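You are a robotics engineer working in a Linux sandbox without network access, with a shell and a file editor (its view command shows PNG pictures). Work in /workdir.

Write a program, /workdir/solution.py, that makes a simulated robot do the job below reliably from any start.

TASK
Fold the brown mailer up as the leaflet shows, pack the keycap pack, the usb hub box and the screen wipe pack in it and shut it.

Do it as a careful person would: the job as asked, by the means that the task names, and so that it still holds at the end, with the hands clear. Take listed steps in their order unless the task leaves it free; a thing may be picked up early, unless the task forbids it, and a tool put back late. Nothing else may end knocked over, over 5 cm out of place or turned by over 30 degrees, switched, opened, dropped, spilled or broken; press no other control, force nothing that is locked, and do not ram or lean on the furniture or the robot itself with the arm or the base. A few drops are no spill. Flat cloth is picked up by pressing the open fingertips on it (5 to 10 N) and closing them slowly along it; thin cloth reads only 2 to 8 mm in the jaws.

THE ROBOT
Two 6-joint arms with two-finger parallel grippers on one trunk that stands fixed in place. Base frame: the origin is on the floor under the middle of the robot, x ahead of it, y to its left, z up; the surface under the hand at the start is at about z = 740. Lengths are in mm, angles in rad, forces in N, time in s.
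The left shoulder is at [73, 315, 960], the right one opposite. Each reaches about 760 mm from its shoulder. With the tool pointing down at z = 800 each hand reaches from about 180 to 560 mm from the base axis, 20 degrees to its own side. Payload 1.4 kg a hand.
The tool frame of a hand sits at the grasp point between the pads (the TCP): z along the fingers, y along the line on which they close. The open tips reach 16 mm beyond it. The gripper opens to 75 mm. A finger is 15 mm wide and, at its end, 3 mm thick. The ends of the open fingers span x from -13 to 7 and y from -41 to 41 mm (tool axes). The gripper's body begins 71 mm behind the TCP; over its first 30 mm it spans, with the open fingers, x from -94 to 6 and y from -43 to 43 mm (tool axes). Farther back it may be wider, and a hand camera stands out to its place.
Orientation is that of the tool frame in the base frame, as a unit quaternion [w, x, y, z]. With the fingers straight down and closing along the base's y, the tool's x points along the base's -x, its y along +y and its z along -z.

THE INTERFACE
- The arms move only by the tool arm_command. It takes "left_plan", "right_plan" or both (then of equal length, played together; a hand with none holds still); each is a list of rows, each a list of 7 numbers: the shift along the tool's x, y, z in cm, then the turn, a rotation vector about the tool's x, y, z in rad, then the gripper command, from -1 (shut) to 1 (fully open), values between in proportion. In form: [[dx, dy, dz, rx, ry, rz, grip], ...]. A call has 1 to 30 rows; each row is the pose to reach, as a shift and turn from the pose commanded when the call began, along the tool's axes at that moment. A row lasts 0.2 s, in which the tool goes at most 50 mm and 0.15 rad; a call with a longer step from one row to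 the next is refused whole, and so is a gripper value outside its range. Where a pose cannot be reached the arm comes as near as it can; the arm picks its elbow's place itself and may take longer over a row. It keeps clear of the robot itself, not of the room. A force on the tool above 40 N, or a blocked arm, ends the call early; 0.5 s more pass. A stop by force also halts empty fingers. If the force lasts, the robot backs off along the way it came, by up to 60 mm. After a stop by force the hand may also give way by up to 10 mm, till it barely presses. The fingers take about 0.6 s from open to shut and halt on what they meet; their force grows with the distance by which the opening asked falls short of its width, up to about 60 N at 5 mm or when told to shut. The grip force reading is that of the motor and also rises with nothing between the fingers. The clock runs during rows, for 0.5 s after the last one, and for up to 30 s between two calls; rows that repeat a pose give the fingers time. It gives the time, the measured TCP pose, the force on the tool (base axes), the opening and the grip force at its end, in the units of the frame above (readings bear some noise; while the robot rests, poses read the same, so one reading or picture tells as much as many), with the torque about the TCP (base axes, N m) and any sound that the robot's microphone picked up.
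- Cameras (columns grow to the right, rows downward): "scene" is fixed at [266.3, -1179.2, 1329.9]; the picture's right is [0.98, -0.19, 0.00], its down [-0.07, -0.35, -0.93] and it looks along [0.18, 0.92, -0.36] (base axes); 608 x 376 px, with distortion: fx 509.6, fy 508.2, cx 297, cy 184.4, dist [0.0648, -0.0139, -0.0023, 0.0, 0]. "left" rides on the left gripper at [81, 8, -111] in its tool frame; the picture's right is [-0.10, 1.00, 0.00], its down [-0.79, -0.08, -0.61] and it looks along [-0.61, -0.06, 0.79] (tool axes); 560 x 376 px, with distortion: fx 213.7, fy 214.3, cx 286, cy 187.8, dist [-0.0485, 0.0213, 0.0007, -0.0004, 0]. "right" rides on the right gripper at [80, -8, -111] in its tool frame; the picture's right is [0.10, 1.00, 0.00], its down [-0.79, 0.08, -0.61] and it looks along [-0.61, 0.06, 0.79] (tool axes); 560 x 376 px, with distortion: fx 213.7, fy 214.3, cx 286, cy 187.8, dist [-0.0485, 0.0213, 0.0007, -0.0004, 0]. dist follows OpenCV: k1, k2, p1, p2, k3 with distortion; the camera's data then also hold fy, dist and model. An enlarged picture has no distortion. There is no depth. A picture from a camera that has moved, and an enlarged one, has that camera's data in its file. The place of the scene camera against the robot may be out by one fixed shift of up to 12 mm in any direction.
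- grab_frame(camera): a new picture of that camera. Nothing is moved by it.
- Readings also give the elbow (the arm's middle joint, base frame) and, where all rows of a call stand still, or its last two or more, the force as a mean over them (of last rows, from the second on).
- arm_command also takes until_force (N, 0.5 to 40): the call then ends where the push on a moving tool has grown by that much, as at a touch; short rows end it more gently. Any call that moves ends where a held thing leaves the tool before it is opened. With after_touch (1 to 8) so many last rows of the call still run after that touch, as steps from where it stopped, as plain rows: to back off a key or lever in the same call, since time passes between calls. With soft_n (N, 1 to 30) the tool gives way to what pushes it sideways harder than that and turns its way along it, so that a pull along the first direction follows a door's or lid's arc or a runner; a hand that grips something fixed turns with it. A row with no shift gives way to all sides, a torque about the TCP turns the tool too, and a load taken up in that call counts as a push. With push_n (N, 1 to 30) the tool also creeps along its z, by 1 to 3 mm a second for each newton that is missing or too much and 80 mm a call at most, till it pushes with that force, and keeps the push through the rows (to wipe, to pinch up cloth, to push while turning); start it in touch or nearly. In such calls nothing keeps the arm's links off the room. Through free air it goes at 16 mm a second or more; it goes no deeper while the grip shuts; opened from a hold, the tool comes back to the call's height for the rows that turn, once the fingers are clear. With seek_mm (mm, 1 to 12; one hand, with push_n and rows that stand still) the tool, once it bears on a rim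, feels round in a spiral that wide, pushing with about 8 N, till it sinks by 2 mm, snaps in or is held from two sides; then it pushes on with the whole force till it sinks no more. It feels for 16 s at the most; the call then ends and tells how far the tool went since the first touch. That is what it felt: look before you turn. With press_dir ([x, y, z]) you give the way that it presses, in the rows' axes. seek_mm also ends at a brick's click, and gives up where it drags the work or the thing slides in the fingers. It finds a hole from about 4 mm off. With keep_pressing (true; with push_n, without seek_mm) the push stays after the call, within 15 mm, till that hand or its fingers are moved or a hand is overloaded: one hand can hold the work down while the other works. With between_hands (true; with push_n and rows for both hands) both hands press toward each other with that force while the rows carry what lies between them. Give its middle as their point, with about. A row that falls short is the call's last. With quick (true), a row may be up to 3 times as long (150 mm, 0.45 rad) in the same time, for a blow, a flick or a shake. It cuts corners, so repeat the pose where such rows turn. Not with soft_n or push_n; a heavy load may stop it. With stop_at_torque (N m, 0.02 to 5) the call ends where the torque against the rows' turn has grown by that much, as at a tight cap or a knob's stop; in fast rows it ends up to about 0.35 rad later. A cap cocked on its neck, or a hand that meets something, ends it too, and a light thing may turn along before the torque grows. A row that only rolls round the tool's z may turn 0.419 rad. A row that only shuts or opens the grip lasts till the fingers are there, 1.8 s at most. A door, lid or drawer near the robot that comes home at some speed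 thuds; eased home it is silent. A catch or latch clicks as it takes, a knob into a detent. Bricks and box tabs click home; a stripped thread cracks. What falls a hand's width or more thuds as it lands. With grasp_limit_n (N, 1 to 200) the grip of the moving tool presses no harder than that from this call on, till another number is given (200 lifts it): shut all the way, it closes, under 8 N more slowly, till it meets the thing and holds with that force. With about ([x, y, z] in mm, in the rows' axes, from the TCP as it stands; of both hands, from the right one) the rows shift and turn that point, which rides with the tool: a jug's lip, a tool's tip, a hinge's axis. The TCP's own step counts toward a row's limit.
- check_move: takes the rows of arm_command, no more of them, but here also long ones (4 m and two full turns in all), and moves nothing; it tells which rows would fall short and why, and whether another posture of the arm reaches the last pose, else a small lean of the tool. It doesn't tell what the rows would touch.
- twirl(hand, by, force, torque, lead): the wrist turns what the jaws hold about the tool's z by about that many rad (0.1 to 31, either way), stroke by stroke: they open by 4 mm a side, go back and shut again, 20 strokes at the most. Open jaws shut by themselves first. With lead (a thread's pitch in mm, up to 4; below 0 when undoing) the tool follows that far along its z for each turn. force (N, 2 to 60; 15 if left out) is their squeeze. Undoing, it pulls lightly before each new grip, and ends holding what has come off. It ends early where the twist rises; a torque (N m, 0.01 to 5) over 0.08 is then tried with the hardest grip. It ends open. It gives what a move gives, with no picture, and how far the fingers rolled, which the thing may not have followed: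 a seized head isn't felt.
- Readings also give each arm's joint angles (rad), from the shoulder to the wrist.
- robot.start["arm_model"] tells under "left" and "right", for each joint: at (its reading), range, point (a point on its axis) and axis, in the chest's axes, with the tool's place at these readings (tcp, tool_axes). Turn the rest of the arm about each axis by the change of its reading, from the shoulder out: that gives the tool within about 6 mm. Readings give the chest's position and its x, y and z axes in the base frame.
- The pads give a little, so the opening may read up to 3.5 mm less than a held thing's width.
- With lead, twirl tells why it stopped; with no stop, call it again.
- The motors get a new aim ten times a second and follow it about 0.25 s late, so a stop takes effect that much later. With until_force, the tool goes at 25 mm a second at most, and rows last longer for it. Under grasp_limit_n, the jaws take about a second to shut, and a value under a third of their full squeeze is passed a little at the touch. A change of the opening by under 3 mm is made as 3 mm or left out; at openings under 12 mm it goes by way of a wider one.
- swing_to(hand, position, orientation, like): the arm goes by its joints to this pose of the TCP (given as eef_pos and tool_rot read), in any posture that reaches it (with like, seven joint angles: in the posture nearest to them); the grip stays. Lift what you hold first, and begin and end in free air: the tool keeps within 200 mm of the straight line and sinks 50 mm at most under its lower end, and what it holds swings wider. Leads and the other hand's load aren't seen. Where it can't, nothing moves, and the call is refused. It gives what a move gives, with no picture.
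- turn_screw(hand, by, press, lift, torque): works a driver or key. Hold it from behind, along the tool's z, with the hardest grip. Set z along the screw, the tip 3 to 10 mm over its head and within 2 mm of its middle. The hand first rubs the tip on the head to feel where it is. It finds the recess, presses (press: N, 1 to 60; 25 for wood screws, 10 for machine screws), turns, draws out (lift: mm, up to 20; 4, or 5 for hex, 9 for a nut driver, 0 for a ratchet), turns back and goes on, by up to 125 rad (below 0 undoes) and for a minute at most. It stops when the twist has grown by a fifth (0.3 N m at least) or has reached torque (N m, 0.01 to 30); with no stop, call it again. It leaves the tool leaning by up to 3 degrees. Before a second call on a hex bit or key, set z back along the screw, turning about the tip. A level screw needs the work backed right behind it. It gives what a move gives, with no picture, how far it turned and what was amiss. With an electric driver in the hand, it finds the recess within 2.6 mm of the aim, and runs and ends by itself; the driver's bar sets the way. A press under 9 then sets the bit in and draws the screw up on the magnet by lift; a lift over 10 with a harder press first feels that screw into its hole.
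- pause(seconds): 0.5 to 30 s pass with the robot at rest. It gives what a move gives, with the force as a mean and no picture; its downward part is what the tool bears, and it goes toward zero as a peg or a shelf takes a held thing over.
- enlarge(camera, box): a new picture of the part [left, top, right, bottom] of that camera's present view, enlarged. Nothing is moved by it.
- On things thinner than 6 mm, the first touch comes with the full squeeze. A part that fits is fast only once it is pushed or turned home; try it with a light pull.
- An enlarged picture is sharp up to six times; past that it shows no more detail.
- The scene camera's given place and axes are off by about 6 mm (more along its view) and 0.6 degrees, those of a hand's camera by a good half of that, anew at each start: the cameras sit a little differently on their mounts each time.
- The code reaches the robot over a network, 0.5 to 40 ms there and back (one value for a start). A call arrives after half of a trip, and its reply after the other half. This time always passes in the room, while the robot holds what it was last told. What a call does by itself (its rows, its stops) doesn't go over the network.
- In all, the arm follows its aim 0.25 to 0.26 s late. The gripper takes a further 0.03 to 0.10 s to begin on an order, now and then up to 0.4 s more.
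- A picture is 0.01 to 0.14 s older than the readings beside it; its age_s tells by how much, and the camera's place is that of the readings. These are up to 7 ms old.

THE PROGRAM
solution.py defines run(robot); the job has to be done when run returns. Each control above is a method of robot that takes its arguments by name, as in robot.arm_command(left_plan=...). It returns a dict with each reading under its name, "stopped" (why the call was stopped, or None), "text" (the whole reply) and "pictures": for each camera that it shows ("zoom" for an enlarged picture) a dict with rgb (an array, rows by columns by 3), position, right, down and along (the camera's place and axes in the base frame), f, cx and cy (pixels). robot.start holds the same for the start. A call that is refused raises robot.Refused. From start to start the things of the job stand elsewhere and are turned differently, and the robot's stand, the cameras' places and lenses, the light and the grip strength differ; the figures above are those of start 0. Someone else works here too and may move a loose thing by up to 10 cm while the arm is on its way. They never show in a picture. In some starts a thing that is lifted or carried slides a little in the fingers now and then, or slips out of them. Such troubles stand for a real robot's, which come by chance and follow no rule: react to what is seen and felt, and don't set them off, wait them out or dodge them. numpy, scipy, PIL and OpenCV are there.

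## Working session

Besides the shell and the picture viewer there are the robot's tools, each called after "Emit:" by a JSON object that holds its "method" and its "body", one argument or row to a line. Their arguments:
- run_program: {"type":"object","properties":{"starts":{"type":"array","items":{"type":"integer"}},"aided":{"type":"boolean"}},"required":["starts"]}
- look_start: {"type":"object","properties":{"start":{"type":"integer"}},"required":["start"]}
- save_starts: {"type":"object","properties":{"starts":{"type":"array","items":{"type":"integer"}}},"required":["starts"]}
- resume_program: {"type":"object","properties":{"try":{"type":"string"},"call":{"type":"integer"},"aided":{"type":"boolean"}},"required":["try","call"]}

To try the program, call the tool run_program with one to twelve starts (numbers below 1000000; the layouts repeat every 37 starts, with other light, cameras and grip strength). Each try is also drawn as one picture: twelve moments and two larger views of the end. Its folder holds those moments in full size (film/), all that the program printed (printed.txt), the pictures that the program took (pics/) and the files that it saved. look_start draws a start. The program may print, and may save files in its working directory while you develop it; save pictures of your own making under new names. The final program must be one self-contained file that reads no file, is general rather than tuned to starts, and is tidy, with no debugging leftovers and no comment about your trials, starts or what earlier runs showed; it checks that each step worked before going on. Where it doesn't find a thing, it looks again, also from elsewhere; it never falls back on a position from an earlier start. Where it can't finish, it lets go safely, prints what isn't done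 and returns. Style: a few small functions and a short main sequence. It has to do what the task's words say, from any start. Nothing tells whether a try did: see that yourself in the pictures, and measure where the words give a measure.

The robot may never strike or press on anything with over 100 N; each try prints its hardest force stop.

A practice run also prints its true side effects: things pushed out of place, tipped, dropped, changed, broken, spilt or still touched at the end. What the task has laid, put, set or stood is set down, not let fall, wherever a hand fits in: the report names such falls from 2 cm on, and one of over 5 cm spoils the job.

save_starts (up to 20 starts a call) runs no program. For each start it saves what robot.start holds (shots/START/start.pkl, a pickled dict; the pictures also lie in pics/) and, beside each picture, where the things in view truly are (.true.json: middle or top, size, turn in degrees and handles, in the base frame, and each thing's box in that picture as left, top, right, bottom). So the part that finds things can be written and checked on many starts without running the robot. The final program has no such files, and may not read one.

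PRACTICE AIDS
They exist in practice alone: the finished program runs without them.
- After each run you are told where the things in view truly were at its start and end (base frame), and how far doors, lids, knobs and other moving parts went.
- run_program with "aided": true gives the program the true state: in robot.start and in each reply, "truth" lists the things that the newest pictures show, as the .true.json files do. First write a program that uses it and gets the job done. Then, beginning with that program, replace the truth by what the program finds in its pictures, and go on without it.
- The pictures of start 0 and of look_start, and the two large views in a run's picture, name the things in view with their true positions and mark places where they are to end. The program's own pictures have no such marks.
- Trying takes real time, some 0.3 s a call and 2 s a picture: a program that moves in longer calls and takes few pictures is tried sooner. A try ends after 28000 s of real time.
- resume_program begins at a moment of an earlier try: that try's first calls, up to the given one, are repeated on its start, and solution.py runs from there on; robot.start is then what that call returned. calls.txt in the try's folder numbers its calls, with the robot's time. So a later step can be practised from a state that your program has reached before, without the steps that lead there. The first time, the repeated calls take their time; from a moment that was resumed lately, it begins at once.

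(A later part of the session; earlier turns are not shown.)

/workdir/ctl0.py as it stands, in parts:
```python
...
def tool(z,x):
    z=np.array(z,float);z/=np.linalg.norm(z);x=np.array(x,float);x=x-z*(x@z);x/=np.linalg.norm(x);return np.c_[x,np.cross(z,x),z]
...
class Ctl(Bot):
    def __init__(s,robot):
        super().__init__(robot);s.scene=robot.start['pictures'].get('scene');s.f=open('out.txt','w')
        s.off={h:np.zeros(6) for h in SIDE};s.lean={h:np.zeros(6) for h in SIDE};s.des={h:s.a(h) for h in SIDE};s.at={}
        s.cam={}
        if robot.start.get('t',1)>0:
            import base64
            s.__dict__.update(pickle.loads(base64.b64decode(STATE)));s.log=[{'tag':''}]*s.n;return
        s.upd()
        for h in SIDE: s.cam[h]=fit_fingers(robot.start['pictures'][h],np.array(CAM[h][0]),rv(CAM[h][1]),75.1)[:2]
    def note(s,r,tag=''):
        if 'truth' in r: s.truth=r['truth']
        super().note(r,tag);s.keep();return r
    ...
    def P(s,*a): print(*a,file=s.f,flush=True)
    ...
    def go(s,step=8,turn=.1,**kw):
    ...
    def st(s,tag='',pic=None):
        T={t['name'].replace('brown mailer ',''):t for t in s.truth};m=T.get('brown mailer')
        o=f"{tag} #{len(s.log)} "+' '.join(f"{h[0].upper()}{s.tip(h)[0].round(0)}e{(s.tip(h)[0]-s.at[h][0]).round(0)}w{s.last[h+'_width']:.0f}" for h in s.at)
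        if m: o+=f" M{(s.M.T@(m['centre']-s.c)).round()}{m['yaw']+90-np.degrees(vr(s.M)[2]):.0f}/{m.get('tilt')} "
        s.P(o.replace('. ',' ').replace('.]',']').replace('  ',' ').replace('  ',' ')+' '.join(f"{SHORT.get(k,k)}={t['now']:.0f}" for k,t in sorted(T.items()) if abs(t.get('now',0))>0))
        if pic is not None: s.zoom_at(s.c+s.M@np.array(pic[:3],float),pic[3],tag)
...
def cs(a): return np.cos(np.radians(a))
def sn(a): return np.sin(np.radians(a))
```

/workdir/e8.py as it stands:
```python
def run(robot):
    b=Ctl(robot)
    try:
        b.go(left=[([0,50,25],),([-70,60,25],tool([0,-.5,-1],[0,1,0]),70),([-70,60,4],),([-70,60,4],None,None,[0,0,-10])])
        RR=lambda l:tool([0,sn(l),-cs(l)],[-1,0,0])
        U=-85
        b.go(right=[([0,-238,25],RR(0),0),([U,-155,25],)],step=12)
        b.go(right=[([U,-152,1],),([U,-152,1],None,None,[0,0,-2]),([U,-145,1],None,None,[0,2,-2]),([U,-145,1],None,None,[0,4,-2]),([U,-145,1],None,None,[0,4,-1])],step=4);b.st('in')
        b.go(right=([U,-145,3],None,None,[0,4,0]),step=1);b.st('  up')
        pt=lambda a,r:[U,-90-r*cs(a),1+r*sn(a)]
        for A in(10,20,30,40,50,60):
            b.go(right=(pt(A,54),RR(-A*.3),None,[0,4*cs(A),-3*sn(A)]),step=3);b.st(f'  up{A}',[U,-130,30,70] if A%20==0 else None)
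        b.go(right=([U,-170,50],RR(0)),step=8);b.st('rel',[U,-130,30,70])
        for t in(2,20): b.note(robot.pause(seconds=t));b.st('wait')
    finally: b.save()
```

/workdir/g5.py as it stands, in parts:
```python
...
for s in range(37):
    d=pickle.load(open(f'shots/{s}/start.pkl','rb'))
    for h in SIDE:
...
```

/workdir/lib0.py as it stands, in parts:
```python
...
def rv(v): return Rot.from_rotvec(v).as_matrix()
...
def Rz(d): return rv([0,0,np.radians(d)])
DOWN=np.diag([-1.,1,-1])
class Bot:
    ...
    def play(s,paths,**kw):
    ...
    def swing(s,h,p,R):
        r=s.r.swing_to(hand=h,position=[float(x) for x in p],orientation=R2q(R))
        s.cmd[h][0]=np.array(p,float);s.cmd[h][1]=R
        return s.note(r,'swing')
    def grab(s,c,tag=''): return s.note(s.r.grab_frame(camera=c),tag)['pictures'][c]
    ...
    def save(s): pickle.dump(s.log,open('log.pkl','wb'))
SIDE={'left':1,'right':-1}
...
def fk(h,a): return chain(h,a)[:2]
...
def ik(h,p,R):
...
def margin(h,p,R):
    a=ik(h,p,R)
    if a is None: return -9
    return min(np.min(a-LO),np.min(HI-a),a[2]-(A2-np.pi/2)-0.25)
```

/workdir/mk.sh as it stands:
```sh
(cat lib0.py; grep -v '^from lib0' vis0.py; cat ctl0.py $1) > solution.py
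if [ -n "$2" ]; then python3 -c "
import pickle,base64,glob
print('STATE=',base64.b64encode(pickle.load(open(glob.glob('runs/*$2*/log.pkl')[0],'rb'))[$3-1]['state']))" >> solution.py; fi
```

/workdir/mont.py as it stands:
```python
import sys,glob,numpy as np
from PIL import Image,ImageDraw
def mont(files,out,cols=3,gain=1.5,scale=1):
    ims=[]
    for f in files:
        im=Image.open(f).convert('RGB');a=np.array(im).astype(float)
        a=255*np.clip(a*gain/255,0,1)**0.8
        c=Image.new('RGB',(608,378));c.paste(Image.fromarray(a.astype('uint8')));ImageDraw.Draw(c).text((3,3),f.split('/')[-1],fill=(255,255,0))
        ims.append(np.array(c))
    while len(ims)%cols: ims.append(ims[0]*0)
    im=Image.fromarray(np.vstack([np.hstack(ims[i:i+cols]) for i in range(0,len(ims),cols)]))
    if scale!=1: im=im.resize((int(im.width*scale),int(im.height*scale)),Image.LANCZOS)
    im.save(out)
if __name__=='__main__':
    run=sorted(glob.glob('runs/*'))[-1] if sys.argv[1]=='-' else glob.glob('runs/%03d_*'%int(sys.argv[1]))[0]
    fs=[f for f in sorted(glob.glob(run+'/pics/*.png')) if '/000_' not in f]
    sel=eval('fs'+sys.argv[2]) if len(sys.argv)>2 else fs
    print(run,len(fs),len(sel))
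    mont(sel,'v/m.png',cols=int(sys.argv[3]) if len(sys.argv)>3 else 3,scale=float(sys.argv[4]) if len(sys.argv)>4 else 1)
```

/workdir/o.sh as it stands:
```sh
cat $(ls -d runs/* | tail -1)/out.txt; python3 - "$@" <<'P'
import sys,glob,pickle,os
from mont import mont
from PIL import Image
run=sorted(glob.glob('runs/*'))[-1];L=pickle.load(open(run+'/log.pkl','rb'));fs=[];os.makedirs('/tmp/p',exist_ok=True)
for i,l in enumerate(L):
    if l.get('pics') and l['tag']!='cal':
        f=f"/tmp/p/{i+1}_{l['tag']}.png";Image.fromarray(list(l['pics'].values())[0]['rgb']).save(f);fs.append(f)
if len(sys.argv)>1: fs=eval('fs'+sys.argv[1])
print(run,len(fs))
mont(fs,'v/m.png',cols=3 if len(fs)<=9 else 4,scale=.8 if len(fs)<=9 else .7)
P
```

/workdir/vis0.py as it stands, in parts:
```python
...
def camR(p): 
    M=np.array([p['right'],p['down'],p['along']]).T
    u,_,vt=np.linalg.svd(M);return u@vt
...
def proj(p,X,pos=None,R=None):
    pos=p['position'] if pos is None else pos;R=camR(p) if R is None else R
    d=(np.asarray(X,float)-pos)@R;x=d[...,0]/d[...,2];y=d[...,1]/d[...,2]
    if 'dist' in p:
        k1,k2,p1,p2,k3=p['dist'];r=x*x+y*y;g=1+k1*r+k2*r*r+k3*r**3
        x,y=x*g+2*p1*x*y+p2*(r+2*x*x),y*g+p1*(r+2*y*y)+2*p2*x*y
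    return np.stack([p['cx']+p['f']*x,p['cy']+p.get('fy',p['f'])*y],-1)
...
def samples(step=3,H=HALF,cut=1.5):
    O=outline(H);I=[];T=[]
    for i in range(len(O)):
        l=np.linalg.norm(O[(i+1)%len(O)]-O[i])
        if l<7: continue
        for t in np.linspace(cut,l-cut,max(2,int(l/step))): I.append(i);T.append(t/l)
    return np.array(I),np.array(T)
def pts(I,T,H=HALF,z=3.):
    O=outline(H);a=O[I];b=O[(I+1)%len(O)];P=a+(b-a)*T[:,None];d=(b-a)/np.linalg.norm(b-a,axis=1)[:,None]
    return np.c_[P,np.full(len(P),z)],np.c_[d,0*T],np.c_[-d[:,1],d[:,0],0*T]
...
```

Emit:
{"method": "resume_program", "body": {
  "try": "013_start14",
  "call": 23,
  "aided": true
}}

```text
start 14: the program ran to its end; ended at 109 s after 23 calls; force stops 0; side effects: parcel is still touched; parcel front is still touched; parcel right front ear is still touched; picture: runs/014_start14/film.png
truly, at the start (base frame, mm): brown mailer middle [391.0, -1.0, 741.0], turned -85.0 degrees; keycap pack middle [450.0, 319.0, 749.0], turned -15.0 degrees; brown mailer inside top [395.0, -1.0, 743.0], turned -85.0 degrees; usb hub box middle [552.0, 203.0, 749.0], turned -135.0 degrees; screen wipe pack middle [459.0, -332.0, 748.0], turned -82.0 degrees; brown mailer right front ear middle [314.0, -123.0, 741.0], turned to -0.0 degrees (shut 90.0, open 0.0); brown mailer right outer wall middle [402.0, -126.0, 741.0], turned to -0.0 degrees (shut 90.0, open 0.0); brown mailer front wall middle [304.0, -9.0, 741.0], turned to -0.0 degrees (shut 90.0, open 0.0); brown mailer right wall top middle [404.0, -161.0, 741.0], turned to 0.0 degrees (shut 90.0, open 0.0); brown mailer right inner wall middle [407.0, -195.0, 741.0], turned to 0.0 degrees (shut 90.0, open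 0.0); brown mailer right back ear middle [487.0, -109.0, 741.0], turned to 0.0 degrees (shut 90.0, open 0.0); brown mailer back wall middle [479.0, 6.0, 741.0], turned to -0.0 degrees (shut 90.0, open 0.0); brown mailer left front ear middle [295.0, 106.0, 741.0], turned to -0.0 degrees (shut 90.0, open 0.0); brown mailer left outer wall middle [381.0, 123.0, 741.0], turned to -0.0 degrees (shut 90.0, open 0.0); brown mailer right lid wing middle [574.0, -92.0, 741.0], turned to 0.0 degrees (shut 90.0, open 0.0); brown mailer left wall top middle [378.0, 158.0, 741.0], turned to 0.0 degrees (shut 90.0, open 0.0)
truly, at the end (base frame, mm): brown mailer middle [391.0, -2.0, 742.0], turned -85.0 degrees; keycap pack middle [450.0, 319.0, 749.0], turned -15.0 degrees; brown mailer inside top [395.0, -1.0, 743.0], turned -85.0 degrees; usb hub box middle [552.0, 203.0, 749.0], turned -135.0 degrees; screen wipe pack middle [459.0, -332.0, 748.0], turned -82.0 degrees; brown mailer right front ear middle [312.0, -103.0, 766.0], turned to 78.2 degrees (shut 90.0, open 0.0); brown mailer left front ear middle [295.0, 106.0, 741.0], turned to 0.1 degrees (shut 90.0, open 0.0); brown mailer front wall middle [304.0, -9.0, 741.0], turned to -0.1 degrees (shut 90.0, open 0.0); brown mailer left outer wall middle [381.0, 123.0, 741.0], turned to 0.0 degrees (shut 90.0, open 0.0); brown mailer right outer wall middle [401.0, -126.0, 742.0], turned to -0.0 degrees (shut 90.0, open 0.0); brown mailer right wall top middle [404.0, -161.0, 742.0], turned to -0.0 degrees (shut 90.0, open 0.0); brown mailer left wall top middle [378.0, 158.0, 742.0], turned to -0.0 degrees (shut 90.0, open 0.0); brown mailer right inner wall middle [407.0, -195.0, 742.0], turned to -0.0 degrees (shut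 90.0, open 0.0); brown mailer left inner wall middle [375.0, 192.0, 742.0], turned to -0.0 degrees (shut 90.0, open 0.0); brown mailer left back ear middle [468.0, 120.0, 742.0], turned to 0.0 degrees (shut 90.0, open 0.0); brown mailer right back ear middle [487.0, -109.0, 742.0], turned to -0.0 degrees (shut 90.0, open 0.0)
truly, parts that move: brown mailer right front ear turns from 90 (shut) to 0 (open) degrees: -0 at the start, -0 to 147.7 on the way, 78.2 at the end; brown mailer right outer wall turns from 90 (shut) to 0 (open) degrees: -0 at the start, -0 to -0 on the way, -0 at the end; brown mailer front wall turns from 90 (shut) to 0 (open) degrees: -0 at the start, -0.1 to -0 on the way, -0.1 at the end; brown mailer right wall top turns from 90 (shut) to 0 (open) degrees: 0 at the start, 0 to 0 on the way, -0 at the end; brown mailer right inner wall turns from 90 (shut) to 0 (open) degrees: 0 at the start, 0 to 0 on the way, -0 at the end; brown mailer right back ear turns from 90 (shut) to 0 (open) degrees: 0 at the start, 0 to 0 on the way, -0 at the end; brown mailer back wall turns from 90 (shut) to 0 (open) degrees: -0 at the start, -0 to -0 on the way, -0 at the end; brown mailer left front ear turns from 90 (shut) to 0 (open) degrees: -0 at the start, -0 to 0.1 on the way, 0.1 at the end
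```

```bash
cd /workdir && sh o.sh
```

```text
under #24 L[-75 63 6]e[-5 3 2]w70 R[ -86 -132 7]e[-1 -2 1]w0 M[-0 0 2]0/0 F=-0 lfe=0 rfe=28
push45 #25 L[-75 63 6]e[-5 3 2]w70 R[ -87 -122 24]e[-2 -1 -0]w0 M[-0 0 2]0/0 F=-0 lfe=0 rfe=41
rel #26 L[-75 63 6]e[-5 3 2]w70 R[ -83 -127 9]e[ 2 1 -0]w0 M[-0 0 2]0/0 F=-0 lfe=0 rfe=28
push75 #27 L[-75 63 6]e[-5 3 2]w70 R[ -86 -109 33]e[-1 -5 -3]w0 M[-0 0 2]0/0 F=-0 lfe=0 rfe=60
rel #28 L[-75 63 6]e[-5 3 2]w70 R[ -82 -127 9]e[3 1 0]w0 M[-0 -1 2]0/0 F=-0 lfe=0 rfe=30
push90 #29 L[-75 63 6]e[-5 3 2]w70 R[-86 -99 36]e[-1 -4 -3]w0 M[-0 -1 2]0/0 F=-0 lfe=0 rfe=77
rel #31 L[-75 63 6]e[-5 3 2]w70 R[ -82 -126 10]e[3 1 1]w0 M[-0 -1 2]0/0 F=-0 lfe=0 rfe=38
push105 #32 L[-75 63 6]e[-5 3 2]w70 R[-85 -88 36]e[-0 -3 -3]w0 M[-0 -1 2]0/0 F=-0 lfe=0 rfe=96
rel #33 L[-75 63 6]e[-5 3 2]w70 R[ -80 -123 19]e[5 1 1]w0 M[-0 -1 2]0/0 F=-0 lfe=0 rfe=48
push120 #34 L[-74 63 6]e[-4 3 2]w70 R[-87 -78 35]e[-2 -3 -2]w0 M[-0 -1 2]0/0 F=-0 lfe=0 rfe=114
rel #36 L[-74 64 5]e[-4 4 1]w70 R[ -86 -117 28]e[-1 1 1]w0 M[-0 -1 2]0/0 F=-0 lfe=0 rfe=58
push120 #37 L[-74 64 5]e[-4 4 1]w70 R[-89 -78 34]e[-4 -3 -2]w0 M[-0 -1 2]0/0 F=-0 lfe=0 rfe=114
rel #39 L[-74 64 6]e[-4 4 2]w70 R[ -87 -117 27]e[-2 1 1]w0 M[-0 -1 2]0/0 F=-0 lfe=0 rfe=62
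push135 #40 L[-74 64 6]e[-4 4 2]w70 R[-86 -70 30]e[-1 -4 -2]w0 M[-0 -1 2]0/0 F=-0 lfe=0 rfe=130
rel #41 L[-74 64 6]e[-4 4 2]w70 R[ -86 -109 34]e[-1 1 0]w0 M[-0 -1 2]0/0 F=-0 lfe=0 rfe=69
push150 #42 L[-74 64 6]e[-4 4 2]w70 R[-86 -63 24]e[-1 -3 -1]w0 M[-0 -1 2]0/0 F=-0 lfe=0 rfe=148
rel #44 L[-74 64 6]e[-4 4 2]w70 R[ -84 -100 38]e[1 1 1]w0 M[-0 -1 2]0/0 F=-0 lfe=0 rfe=79
wait #45 L[-74 64 6]e[-4 4 2]w70 R[ -86 -101 37]e[-1 1 -0]w0 M[-0 -1 2]0/0 F=-0 lfe=0 rfe=78
wait #46 L[-74 64 6]e[-4 4 2]w70 R[ -86 -101 37]e[-1 1 -0]w0 M[-0 -1 2]0/0 F=-0 lfe=0 rfe=78
runs/014_start14 4
```

View /workdir/v/m.png

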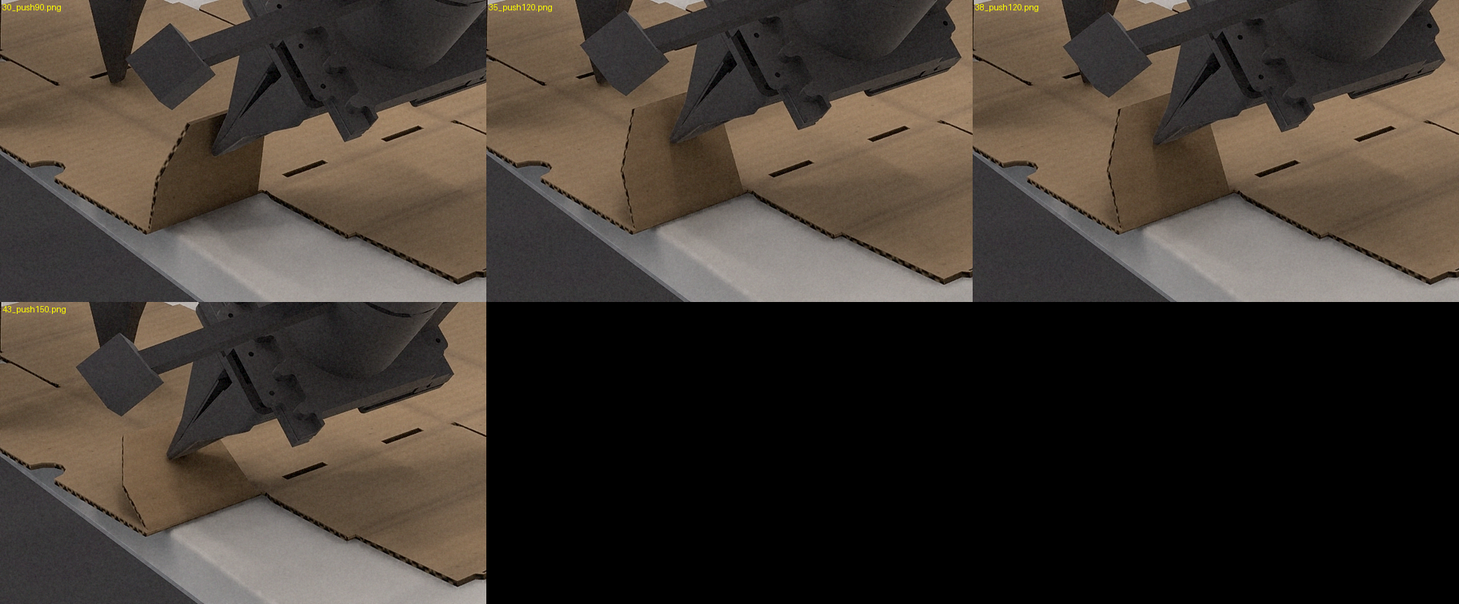

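```bash
cd /workdir && cat > e10.py <<'E'
def run(robot):
    b=Ctl(robot)
    try:
        RR=lambda l:tool([0,sn(l),-cs(l)],[-1,0,0])
        U=-85
        pt=lambda a,r,t=5:[U,-90-r*cs(a)-t*sn(a),1+r*sn(a)-t*cs(a)]
        for A,T in((150,0),(150,0),(150,10),(150,30),(150,0),(165,0),(180,0),(180,0),(180,5)):
            b.go(right=[(pt(a,38),RR(45)) for a in np.arange(75,A+1,15)],step=6);b.st(f'push{A} {T}')
            if T: b.note(robot.pause(seconds=T))
            b.go(right=[(pt(a,38),RR(45)) for a in np.arange(A,60,-10)],step=8);b.st('rel')
        for t in(2,20): b.note(robot.pause(seconds=t));b.st('wait')
    finally: b.save()
E
sh mk.sh e10.py 014 44
```

```text
(no output)
```

Emit:
{"method": "resume_program", "body": {
  "try": "014_start14",
  "call": 44,
  "aided": true
}}

```text
start 14: the program ran to its end; ended at 206 s after 23 calls; force stops 0; side effects: parcel is still touched; parcel front is still touched; picture: runs/015_start14/film.png
truly, at the start (base frame, mm): brown mailer middle [391.0, -1.0, 741.0], turned -85.0 degrees; keycap pack middle [450.0, 319.0, 749.0], turned -15.0 degrees; brown mailer inside top [395.0, -1.0, 743.0], turned -85.0 degrees; usb hub box middle [552.0, 203.0, 749.0], turned -135.0 degrees; screen wipe pack middle [459.0, -332.0, 748.0], turned -82.0 degrees; brown mailer right front ear middle [314.0, -123.0, 741.0], turned to -0.0 degrees (shut 90.0, open 0.0); brown mailer right outer wall middle [402.0, -126.0, 741.0], turned to -0.0 degrees (shut 90.0, open 0.0); brown mailer front wall middle [304.0, -9.0, 741.0], turned to -0.0 degrees (shut 90.0, open 0.0); brown mailer right wall top middle [404.0, -161.0, 741.0], turned to 0.0 degrees (shut 90.0, open 0.0); brown mailer right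 inner wall middle [407.0, -195.0, 741.0], turned to 0.0 degrees (shut 90.0, open 0.0); brown mailer right back ear middle [487.0, -109.0, 741.0], turned to 0.0 degrees (shut 90.0, open 0.0); brown mailer back wall middle [479.0, 6.0, 741.0], turned to -0.0 degrees (shut 90.0, open 0.0); brown mailer left front ear middle [295.0, 106.0, 741.0], turned to -0.0 degrees (shut 90.0, open 0.0); brown mailer left outer wall middle [381.0, 123.0, 741.0], turned to -0.0 degrees (shut 90.0, open 0.0); brown mailer right lid wing middle [574.0, -92.0, 741.0], turned to 0.0 degrees (shut 90.0, open 0.0); brown mailer left wall top middle [378.0, 158.0, 741.0], turned to 0.0 degrees (shut 90.0, open 0.0)
truly, at the end (base frame, mm): brown mailer middle [391.0, -2.0, 742.0], turned -85.0 degrees; keycap pack middle [450.0, 319.0, 749.0], turned -15.0 degrees; usb hub box middle [552.0, 203.0, 749.0], turned -135.0 degrees; screen wipe pack middle [459.0, -332.0, 748.0], turned -82.0 degrees; brown mailer right front ear middle [311.0, -93.0, 766.0], turned to 103.3 degrees (shut 90.0, open 0.0); brown mailer left front ear middle [295.0, 106.0, 742.0], turned to 0.1 degrees (shut 90.0, open 0.0); brown mailer front wall middle [303.0, -9.0, 741.0], turned to -0.1 degrees (shut 90.0, open 0.0); brown mailer left outer wall middle [381.0, 123.0, 742.0], turned to 0.0 degrees (shut 90.0, open 0.0); brown mailer right outer wall middle [401.0, -126.0, 742.0], turned to -0.0 degrees (shut 90.0, open 0.0); brown mailer right wall top middle [404.0, -161.0, 742.0], turned to -0.0 degrees (shut 90.0, open 0.0); brown mailer left wall top middle [378.0, 157.0, 742.0], turned to -0.0 degrees (shut 90.0, open 0.0); brown mailer right inner wall middle [407.0, -195.0, 742.0], turned to -0.0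 degrees (shut 90.0, open 0.0); brown mailer left inner wall middle [375.0, 192.0, 742.0], turned to -0.0 degrees (shut 90.0, open 0.0); brown mailer left back ear middle [468.0, 120.0, 742.0], turned to 0.0 degrees (shut 90.0, open 0.0); brown mailer right back ear middle [487.0, -110.0, 742.0], turned to -0.0 degrees (shut 90.0, open 0.0); brown mailer back wall middle [479.0, 5.0, 742.0], turned to -0.0 degrees (shut 90.0, open 0.0)
truly, parts that move: brown mailer right front ear turns from 90 (shut) to 0 (open) degrees: -0 at the start, -0 to 172 on the way, 103.3 at the end; brown mailer right outer wall turns from 90 (shut) to 0 (open) degrees: -0 at the start, -0 to -0 on the way, -0 at the end; brown mailer front wall turns from 90 (shut) to 0 (open) degrees: -0 at the start, -0.1 to -0 on the way, -0.1 at the end; brown mailer right wall top turns from 90 (shut) to 0 (open) degrees: 0 at the start, 0 to 0 on the way, -0 at the end; brown mailer right inner wall turns from 90 (shut) to 0 (open) degrees: 0 at the start, 0 to 0 on the way, -0 at the end; brown mailer right back ear turns from 90 (shut) to 0 (open) degrees: 0 at the start, 0 to 0 on the way, -0 at the end; brown mailer back wall turns from 90 (shut) to 0 (open) degrees: -0 at the start, -0 to -0 on the way, -0 at the end; brown mailer left front ear turns from 90 (shut) to 0 (open) degrees: -0 at the start, -0 to 0.1 on the way, 0.1 at the end
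```

```bash
cd /workdir && cat runs/015*/out.txt | sed 's/L\[.*R\[/R[/'
```

```text
push150 0 #45 R[-87 -62 24]e[-2 -2 -1]w0 M[-0 -1 2]0/0 F=-0 lfe=0 rfe=149
rel #46 R[ -84 -107 35]e[ 1 1 -0]w0 M[-0 -1 2]0/0 F=-0 lfe=0 rfe=81
push150 0 #47 R[-86 -62 24]e[-1 -2 -1]w0 M[-0 -1 2]0/0 F=-0 lfe=0 rfe=149
rel #48 R[ -85 -107 36]e[-0 1 1]w0 M[-0 -1 2]0/0 F=-0 lfe=0 rfe=84
push150 10 #49 R[-87 -62 24]e[-2 -3 -1]w0 M[-0 -1 2]0/0 F=-0 lfe=0 rfe=148
rel #51 R[ -85 -107 35]e[0 1 0]w0 M[-0 -1 2]0/0 F=-0 lfe=0 rfe=88
push150 30 #52 R[-88 -63 23]e[-3 -3 -1]w0 M[-0 -1 2]0/0 F=-0 lfe=0 rfe=149
rel #54 R[ -85 -108 35]e[-0 0 -0]w0 M[-0 -1 2]0/0 F=-0 lfe=0 rfe=89
push150 0 #55 R[-87 -62 24]e[-2 -3 -0]w0 M[-0 -1 2]0/0 F=-0 lfe=0 rfe=147
rel #56 R[ -86 -107 36]e[-1 0 1]w0 M[-0 -1 2]0/0 F=-0 lfe=0 rfe=89
push165 0 #57 R[-89 -57 14]e[-4 -3 -2]w0 M[-0 -1 2]0/0 F=-0 lfe=0 rfe=169
rel #58 R[ -86 -111 34]e[-1 -0 1]w0 M[-0 -1 2]0/0 F=-0 lfe=0 rfe=94
push180 0 #59 R[-87 -56 12]e[-2 -4 6]w0 M[-0 -1 2]0/0 F=-0 lfe=0 rfe=172
rel #60 R[ -85 -107 36]e[0 1 1]w0 M[-0 -1 2]0/0 F=-0 lfe=0 rfe=98
push180 0 #61 R[-87 -55 12]e[-2 -3 6]w0 M[-0 -1 2]0/0 F=-0 lfe=0 rfe=172
rel #62 R[ -86 -106 36]e[-1 1 1]w0 M[-0 -1 2]0/0 F=-0 lfe=0 rfe=100
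push180 5 #63 R[-87 -56 12]e[-2 -4 6]w0 M[-0 -1 2]0/0 F=-0 lfe=0 rfe=172
rel #65 R[ -86 -107 36]e[-1 1 1]w0 M[-0 -1 2]0/0 F=-0 lfe=0 rfe=103
wait #66 R[ -86 -107 36]e[-1 1 1]w0 M[-0 -1 2]0/0 F=-0 lfe=0 rfe=103
wait #67 R[ -86 -107 36]e[-1 1 1]w0 M[-0 -1 2]0/0 F=-0 lfe=0 rfe=103
```

```bash
cd /workdir
cat > t1.py <<'E'
from vis0 import *
import sys
def ortho(p,x0=0,x1=1000,y0=-750,y1=750,res=5):
    X,Y=np.meshgrid(np.arange(x1,x0,-res),np.arange(y1,y0,-res),indexing='ij');P=np.stack([X,Y,0*X+740.],-1)
    d=(P-p['position'])@camR(p);u=proj(p,P).astype(np.float32);ok=(d[...,2]>10)&(abs(d[...,0]/d[...,2])<1.5)&(abs(d[...,1]/d[...,2])<1.1)
    u[~ok]=-9
    return cv2.remap(p['rgb'],u[...,0],u[...,1],cv2.INTER_LINEAR)
ims=[]
for s in range(37):
    st=pickle.load(open(f'shots/{s}/start.pkl','rb'));o=[ortho(st['pictures'][c]).astype(float) for c in('scene','left','right')]
    o=[x*150/np.percentile(x[x.sum(2)>0],80) for x in o];k=np.argmax([x.sum(2) for x in o],0);im=np.choose(k[...,None],o).clip(0,255).astype('uint8').copy()
    for y in(300,-300): cv2.circle(im,(int((750-y)/5),int((1000-60)/5)),96,(255,0,0),1)
    cv2.putText(im,str(s),(3,14),0,.5,(255,255,0),1);ims.append(im)
while len(ims)%6: ims.append(ims[0]*0)
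Image.fromarray(np.vstack([np.hstack(ims[i:i+6]) for i in range(0,len(ims),6)])).save('v/tab.png')
E
python3 t1.py
```

```text
(no output)
```

View /workdir/v/tab.png

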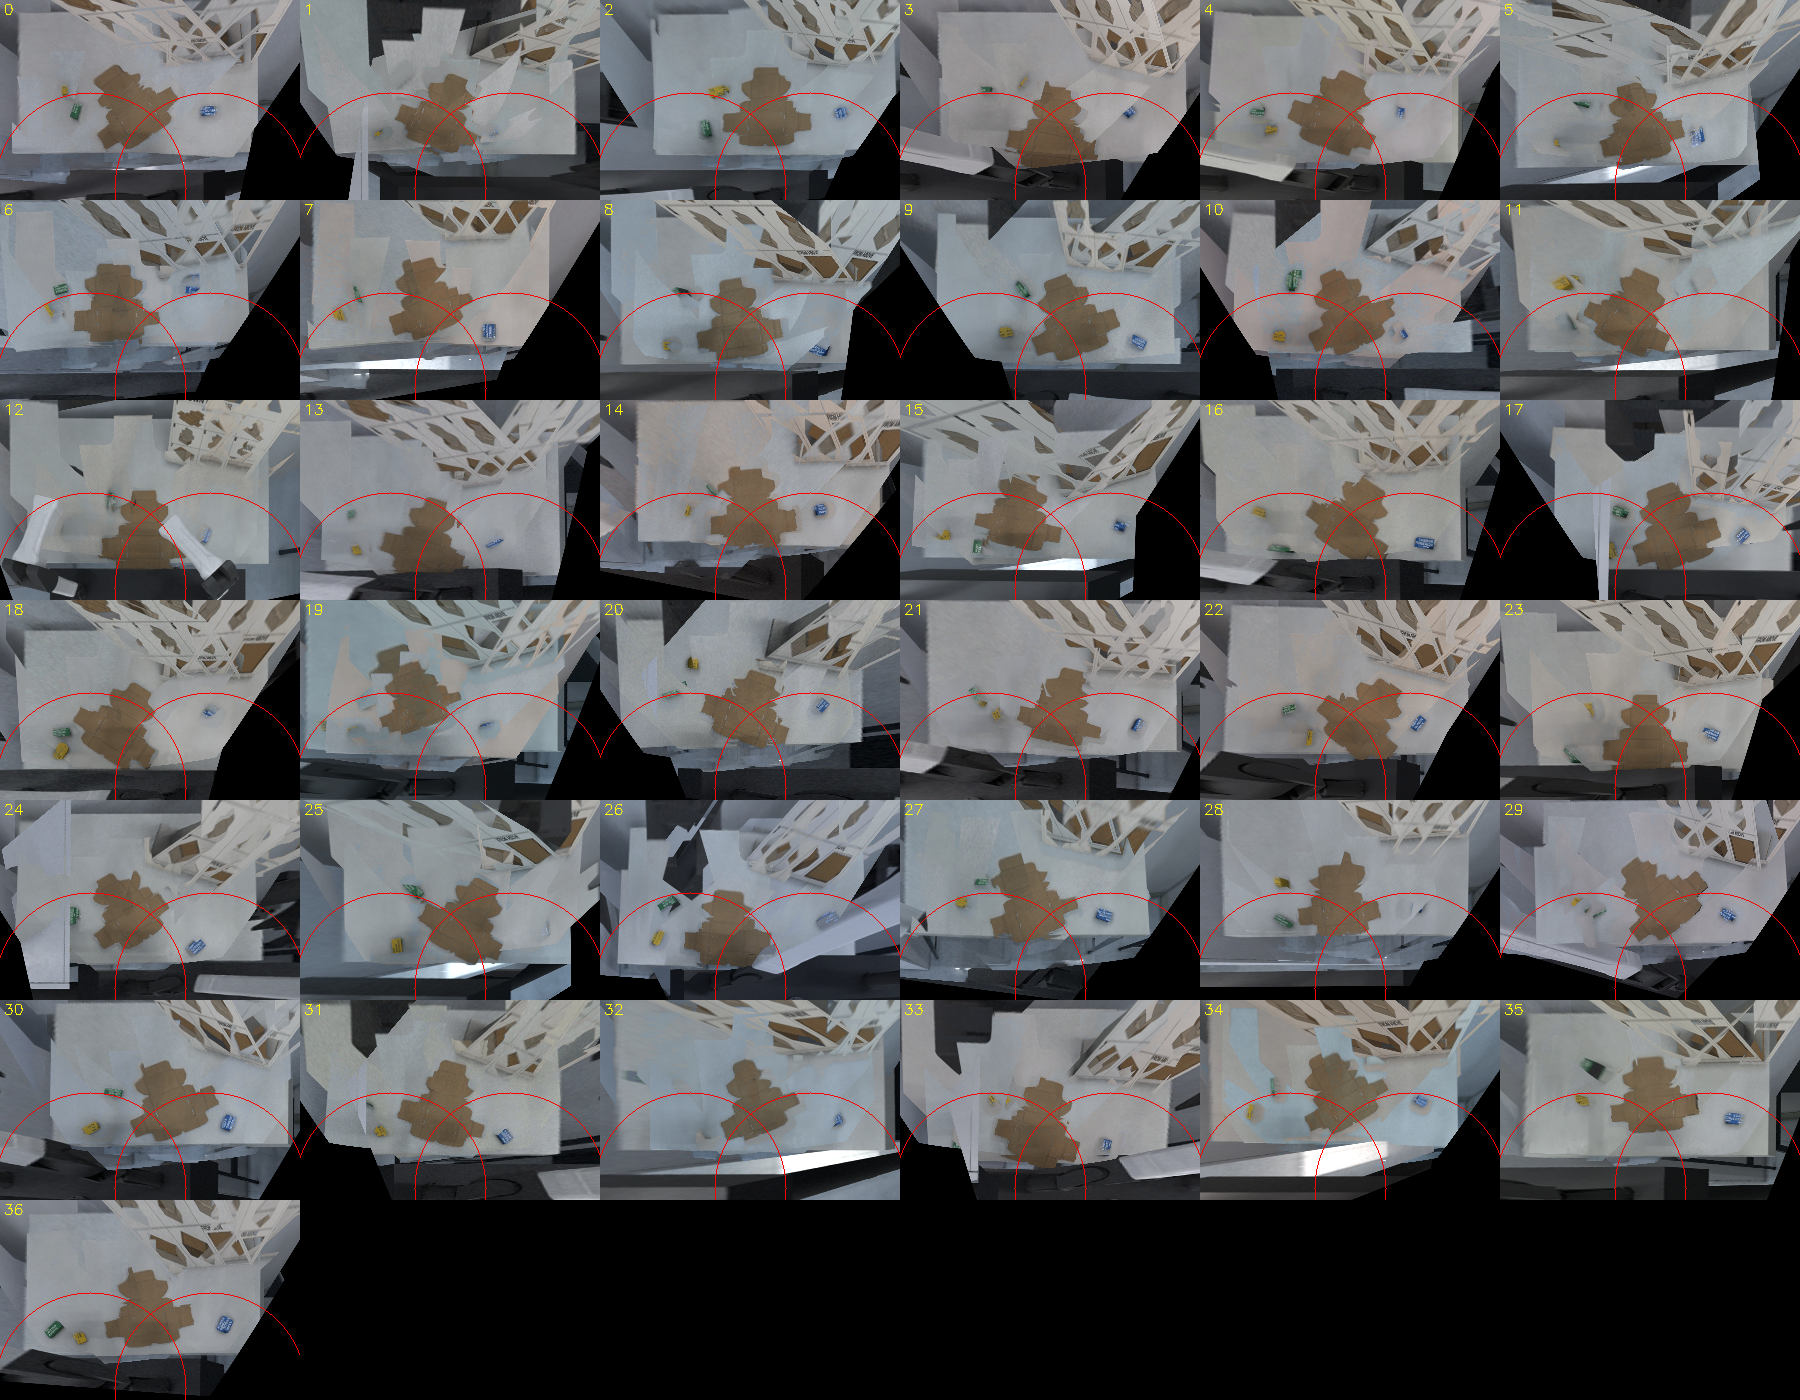

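```bash
cd /workdir && cat > e11.py <<'E'
def run(robot):
    b=Ctl(robot);rng=np.random.default_rng(1)
    I,T=samples();P,D,N=pts(I,T)
    def glide(h,a):
        a0=b.des[h];n=int(max(2,np.ceil(abs(a-a0).max()/.12)))
        path=[(*fk(h,a0+(a-a0)*(k/n)),75) for k in list(range(1,n+1))+[n]]
        if min(p[0][2] for p in path)<790: return False
        r=b.play({h:path},quick=True);b.des[h]=a
        if 'reach' in r['text'] or r['stopped']:
            b.P(r['text']);b.swing(h,*fk(h,a))
        return True
    try:
        for h in SIDE: b.swing(h,[230,SIDE[h]*520,960],Rz(SIDE[h]*45)@DOWN);b.des[h]=ik(h,*b.cmd[h][:2])
        for h in SIDE:
            s=SIDE[h];home=b.des[h];k=0;pic=robot.start['pictures'][h]
            while k<36:
                p=np.array([rng.uniform(230,480),s*rng.uniform(-40,330),rng.uniform(800,930)])
                d=rng.uniform(-1,1,2)*50
                if np.hypot(*d)>50: continue
                R=rv(np.radians([*d,0]))@Rz(rng.uniform(-140,140))@DOWN
                if margin(h,p,R)<.12: continue
                cp=p+R@b.cam[h][0];cR=R@b.cam[h][1];W=p-166*R[:,2]-44*R[:,0]
                if cp[2]<830 or cp[0]<190 or W[0]<220 or W[0]>480: continue
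                X=b.c+P@b.M.T;u=proj(pic,X,cp,cR);dd=(X-cp)@cR
                if ((dd[:,2]>30)&(abs(dd[:,0]/dd[:,2])<1.3)&(abs(dd[:,1]/dd[:,2])<.85)).sum()<260: continue
                if glide(h,ik(h,p,R)): b.grab(h,'cal');k+=1
            b.swing(h,*fk(h,home));b.des[h]=home
    finally: b.save()
E
sh mk.sh e11.py
```

```text
(no output)
```

Emit:
{"method": "run_program", "body": {
  "starts": [14,36,2],
  "aided": true
}}

```text
start 14: the program ran to its end; ended at 246 s after 150 calls; force stops 0; side effects: none; picture: runs/016_start14/film.png
truly, at the start (base frame, mm): brown mailer middle [391.0, -1.0, 741.0], turned -85.0 degrees; keycap pack middle [450.0, 319.0, 749.0], turned -15.0 degrees; brown mailer inside top [395.0, -1.0, 743.0], turned -85.0 degrees; usb hub box middle [552.0, 203.0, 749.0], turned -135.0 degrees; screen wipe pack middle [459.0, -332.0, 748.0], turned -82.0 degrees; brown mailer right front ear middle [314.0, -123.0, 741.0], turned to -0.0 degrees (shut 90.0, open 0.0); brown mailer right outer wall middle [402.0, -126.0, 741.0], turned to -0.0 degrees (shut 90.0, open 0.0); brown mailer front wall middle [304.0, -9.0, 741.0], turned to -0.0 degrees (shut 90.0, open 0.0); brown mailer right wall top middle [404.0, -161.0, 741.0], turned to 0.0 degrees (shut 90.0, open 0.0); brown mailer right inner wall middle [407.0, -195.0, 741.0], turned to 0.0 degrees (shut 90.0, open 0.0); brown mailer right back ear middle [487.0, -109.0, 741.0], turned to 0.0 degrees (shut 90.0, open 0.0); brown mailer back wall middle [479.0, 6.0, 741.0], turned to -0.0 degrees (shut 90.0, open 0.0); brown mailer left front ear middle [295.0, 106.0, 741.0], turned to -0.0 degrees (shut 90.0, open 0.0); brown mailer left outer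 wall middle [381.0, 123.0, 741.0], turned to -0.0 degrees (shut 90.0, open 0.0); brown mailer right lid wing middle [574.0, -92.0, 741.0], turned to 0.0 degrees (shut 90.0, open 0.0); brown mailer left wall top middle [378.0, 158.0, 741.0], turned to 0.0 degrees (shut 90.0, open 0.0)
truly, at the end (base frame, mm): brown mailer middle [391.0, -1.0, 741.0], turned -85.0 degrees; keycap pack middle [450.0, 319.0, 749.0], turned -15.0 degrees; brown mailer inside top [395.0, -1.0, 743.0], turned -85.0 degrees; usb hub box middle [552.0, 203.0, 749.0], turned -135.0 degrees; screen wipe pack middle [459.0, -332.0, 748.0], turned -82.0 degrees; brown mailer left inner wall middle [375.0, 192.0, 741.0], turned to 0.0 degrees (shut 90.0, open 0.0); brown mailer right inner wall middle [407.0, -195.0, 741.0], turned to 0.0 degrees (shut 90.0, open 0.0); brown mailer left wall top middle [378.0, 158.0, 741.0], turned to 0.0 degrees (shut 90.0, open 0.0)
truly, parts that move: brown mailer right front ear turns from 90 (shut) to 0 (open) degrees: -0 at the start, -0 to -0 on the way, -0 at the end; brown mailer right outer wall turns from 90 (shut) to 0 (open) degrees: -0 at the start, -0 to -0 on the way, -0 at the end; brown mailer front wall turns from 90 (shut) to 0 (open) degrees: -0 at the start, -0 to -0 on the way, -0 at the end; brown mailer right wall top turns from 90 (shut) to 0 (open) degrees: 0 at the start, 0 to 0 on the way, 0 at the end; brown mailer right inner wall turns from 90 (shut) to 0 (open) degrees: 0 at the start, 0 to 0 on the way, 0 at the end; brown mailer right back ear turns from 90 (shut) to 0 (open) degrees: 0 at the start, 0 to 0 on the way, 0 at the end; brown mailer back wall turns from 90 (shut) to 0 (open) degrees: -0 at the start, -0 to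 -0 on the way, -0 at the end; brown mailer left front ear turns from 90 (shut) to 0 (open) degrees: -0 at the start, -0 to -0 on the way, -0 at the end

start 36: the program ran to its end; ended at 249 s after 150 calls; force stops 0; side effects: none; picture: runs/016_start36/film.png
truly, at the start (base frame, mm): brown mailer middle [399.0, 17.0, 741.0], turned -81.0 degrees; keycap pack middle [319.0, 364.0, 749.0], turned -158.0 degrees; brown mailer inside top [403.0, 17.0, 743.0], turned -81.0 degrees; usb hub box middle [352.0, 497.0, 749.0], turned -47.0 degrees; screen wipe pack middle [378.0, -368.0, 748.0], turned -28.0 degrees; brown mailer left inner wall middle [367.0, 208.0, 741.0], turned to 0.0 degrees (shut 90.0, open 0.0); brown mailer right front ear middle [332.0, -111.0, 741.0], turned to -0.0 degrees (shut 90.0, open 0.0); brown mailer left wall top middle [373.0, 174.0, 741.0], turned to 0.0 degrees (shut 90.0, open 0.0); brown mailer front wall middle [312.0, 2.0, 741.0], turned to 0.0 degrees (shut 90.0, open 0.0); brown mailer left outer wall middle [378.0, 140.0, 741.0], turned to -0.0 degrees (shut 90.0, open 0.0); brown mailer right outer wall middle [420.0, -107.0, 741.0], turned to -0.0 degrees (shut 90.0, open 0.0); brown mailer left front ear middle [295.0, 116.0, 741.0], turned to -0.0 degrees (shut 90.0, open 0.0); brown mailer right wall top middle [425.0, -141.0, 741.0], turned to 0.0 degrees (shut 90.0, open 0.0); brown mailer right inner wall middle [431.0, -175.0, 741.0], turned to 0.0 degrees (shut 90.0, open 0.0); brown mailer left back ear middle [465.0, 144.0, 741.0], turned to 0.0 degrees (shut 90.0, open 0.0); brown mailer right back ear middle [503.0, -82.0, 741.0], turned to 0.0 degrees (shut 90.0, open 0.0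)
truly, at the end (base frame, mm): brown mailer middle [399.0, 17.0, 741.0], turned -81.0 degrees; keycap pack middle [319.0, 364.0, 749.0], turned -158.0 degrees; brown mailer inside top [403.0, 17.0, 743.0], turned -81.0 degrees; usb hub box middle [352.0, 497.0, 749.0], turned -47.0 degrees; screen wipe pack middle [378.0, -368.0, 748.0], turned -28.0 degrees; brown mailer left inner wall middle [367.0, 208.0, 741.0], turned to 0.0 degrees (shut 90.0, open 0.0); headphones middle [350.0, 900.0, 1037.0], turned 80.0 degrees; brown mailer left wall top middle [373.0, 174.0, 741.0], turned to 0.0 degrees (shut 90.0, open 0.0); brown mailer left outer wall middle [378.0, 140.0, 741.0], turned to -0.0 degrees (shut 90.0, open 0.0)
truly, parts that move: brown mailer left inner wall turns from 90 (shut) to 0 (open) degrees: 0 at the start, 0 to 0 on the way, 0 at the end; brown mailer right front ear turns from 90 (shut) to 0 (open) degrees: -0 at the start, -0 to -0 on the way, -0 at the end; brown mailer left wall top turns from 90 (shut) to 0 (open) degrees: 0 at the start, 0 to 0 on the way, 0 at the end; brown mailer front wall turns from 90 (shut) to 0 (open) degrees: 0 at the start, 0 to 0 on the way, 0 at the end; brown mailer left outer wall turns from 90 (shut) to 0 (open) degrees: -0 at the start, -0 to -0 on the way, -0 at the end; brown mailer right outer wall turns from 90 (shut) to 0 (open) degrees: -0 at the start, -0 to -0 on the way, -0 at the end; brown mailer left front ear turns from 90 (shut) to 0 (open) degrees: -0 at the start, -0 to -0 on the way, -0 at the end; brown mailer right wall top turns from 90 (shut) to 0 (open) degrees: 0 at the start, 0 to 0 on the way, 0 at the end

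start 2: the program ran to its end; ended at 249 s after 150 calls; force stops 0; side effects: none; picture: runs/016_start2/film.png
truly, at the start (base frame, mm): brown mailer middle [394.0, -67.0, 741.0], turned -90.0 degrees; keycap pack middle [548.0, 165.0, 749.0], turned 105.0 degrees; brown mailer inside top [398.0, -67.0, 743.0], turned -90.0 degrees; usb hub box middle [361.0, 228.0, 749.0], turned -171.0 degrees; screen wipe pack middle [433.0, -435.0, 748.0], turned 17.0 degrees; brown mailer right front ear middle [307.0, -182.0, 741.0], turned to -0.0 degrees (shut 90.0, open 0.0); brown mailer front wall middle [306.0, -67.0, 741.0], turned to 0.0 degrees (shut 90.0, open 0.0); brown mailer right outer wall middle [393.0, -192.0, 741.0], turned to -0.0 degrees (shut 90.0, open 0.0); brown mailer left front ear middle [308.0, 48.0, 741.0], turned to -0.0 degrees (shut 90.0, open 0.0); brown mailer right wall top middle [393.0, -227.0, 741.0], turned to 0.0 degrees (shut 90.0, open 0.0); brown mailer right inner wall middle [393.0, -261.0, 741.0], turned to 0.0 degrees (shut 90.0, open 0.0); brown mailer left wall top middle [395.0, 92.0, 741.0], turned to 0.0 degrees (shut 90.0, open 0.0); brown mailer left outer wall middle [395.0, 58.0, 741.0], turned to -0.0 degrees (shut 90.0, open 0.0); brown mailer left inner wall middle [395.0, 127.0, 741.0], turned to 0.0 degrees (shut 90.0, open 0.0); brown mailer right back ear middle [480.0, -183.0, 741.0], turned to 0.0 degrees (shut 90.0, open 0.0); brown mailer back wall middle [482.0, -68.0, 741.0], turned to -0.0 degrees (shut 90.0, open 0.0)
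truly, at the end (base frame, mm): brown mailer middle [394.0, -67.0, 741.0], turned -90.0 degrees; keycap pack middle [548.0, 165.0, 749.0], turned 105.0 degrees; brown mailer inside top [398.0, -67.0, 743.0], turned -90.0 degrees; usb hub box middle [361.0, 228.0, 749.0], turned -171.0 degrees; screen wipe pack middle [433.0, -435.0, 748.0], turned 17.0 degrees; brown mailer right inner wall middle [393.0, -261.0, 741.0], turned to 0.0 degrees (shut 90.0, open 0.0); brown mailer right wall top middle [393.0, -227.0, 741.0], turned to 0.0 degrees (shut 90.0, open 0.0); brown mailer right front ear middle [307.0, -182.0, 741.0], turned to -0.0 degrees (shut 90.0, open 0.0); brown mailer left inner wall middle [395.0, 127.0, 741.0], turned to 0.0 degrees (shut 90.0, open 0.0); brown mailer right outer wall middle [393.0, -192.0, 741.0], turned to -0.0 degrees (shut 90.0, open 0.0)
truly, parts that move: brown mailer right front ear turns from 90 (shut) to 0 (open) degrees: -0 at the start, -0 to -0 on the way, -0 at the end; brown mailer front wall turns from 90 (shut) to 0 (open) degrees: 0 at the start, 0 to 0 on the way, 0 at the end; brown mailer right outer wall turns from 90 (shut) to 0 (open) degrees: -0 at the start, -0 to -0 on the way, -0 at the end; brown mailer left front ear turns from 90 (shut) to 0 (open) degrees: -0 at the start, -0 to -0 on the way, -0 at the end; brown mailer right wall top turns from 90 (shut) to 0 (open) degrees: 0 at the start, 0 to 0 on the way, 0 at the end; brown mailer right inner wall turns from 90 (shut) to 0 (open) degrees: 0 at the start, 0 to 0 on the way, 0 at the end; brown mailer left wall top turns from 90 (shut) to 0 (open) degrees: 0 at the start, 0 to 0 on the way, 0 at the end; brown mailer left outer wall turns from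 90 (shut) to 0 (open) degrees: -0 at the start, -0 to -0 on the way, -0 at the end
```

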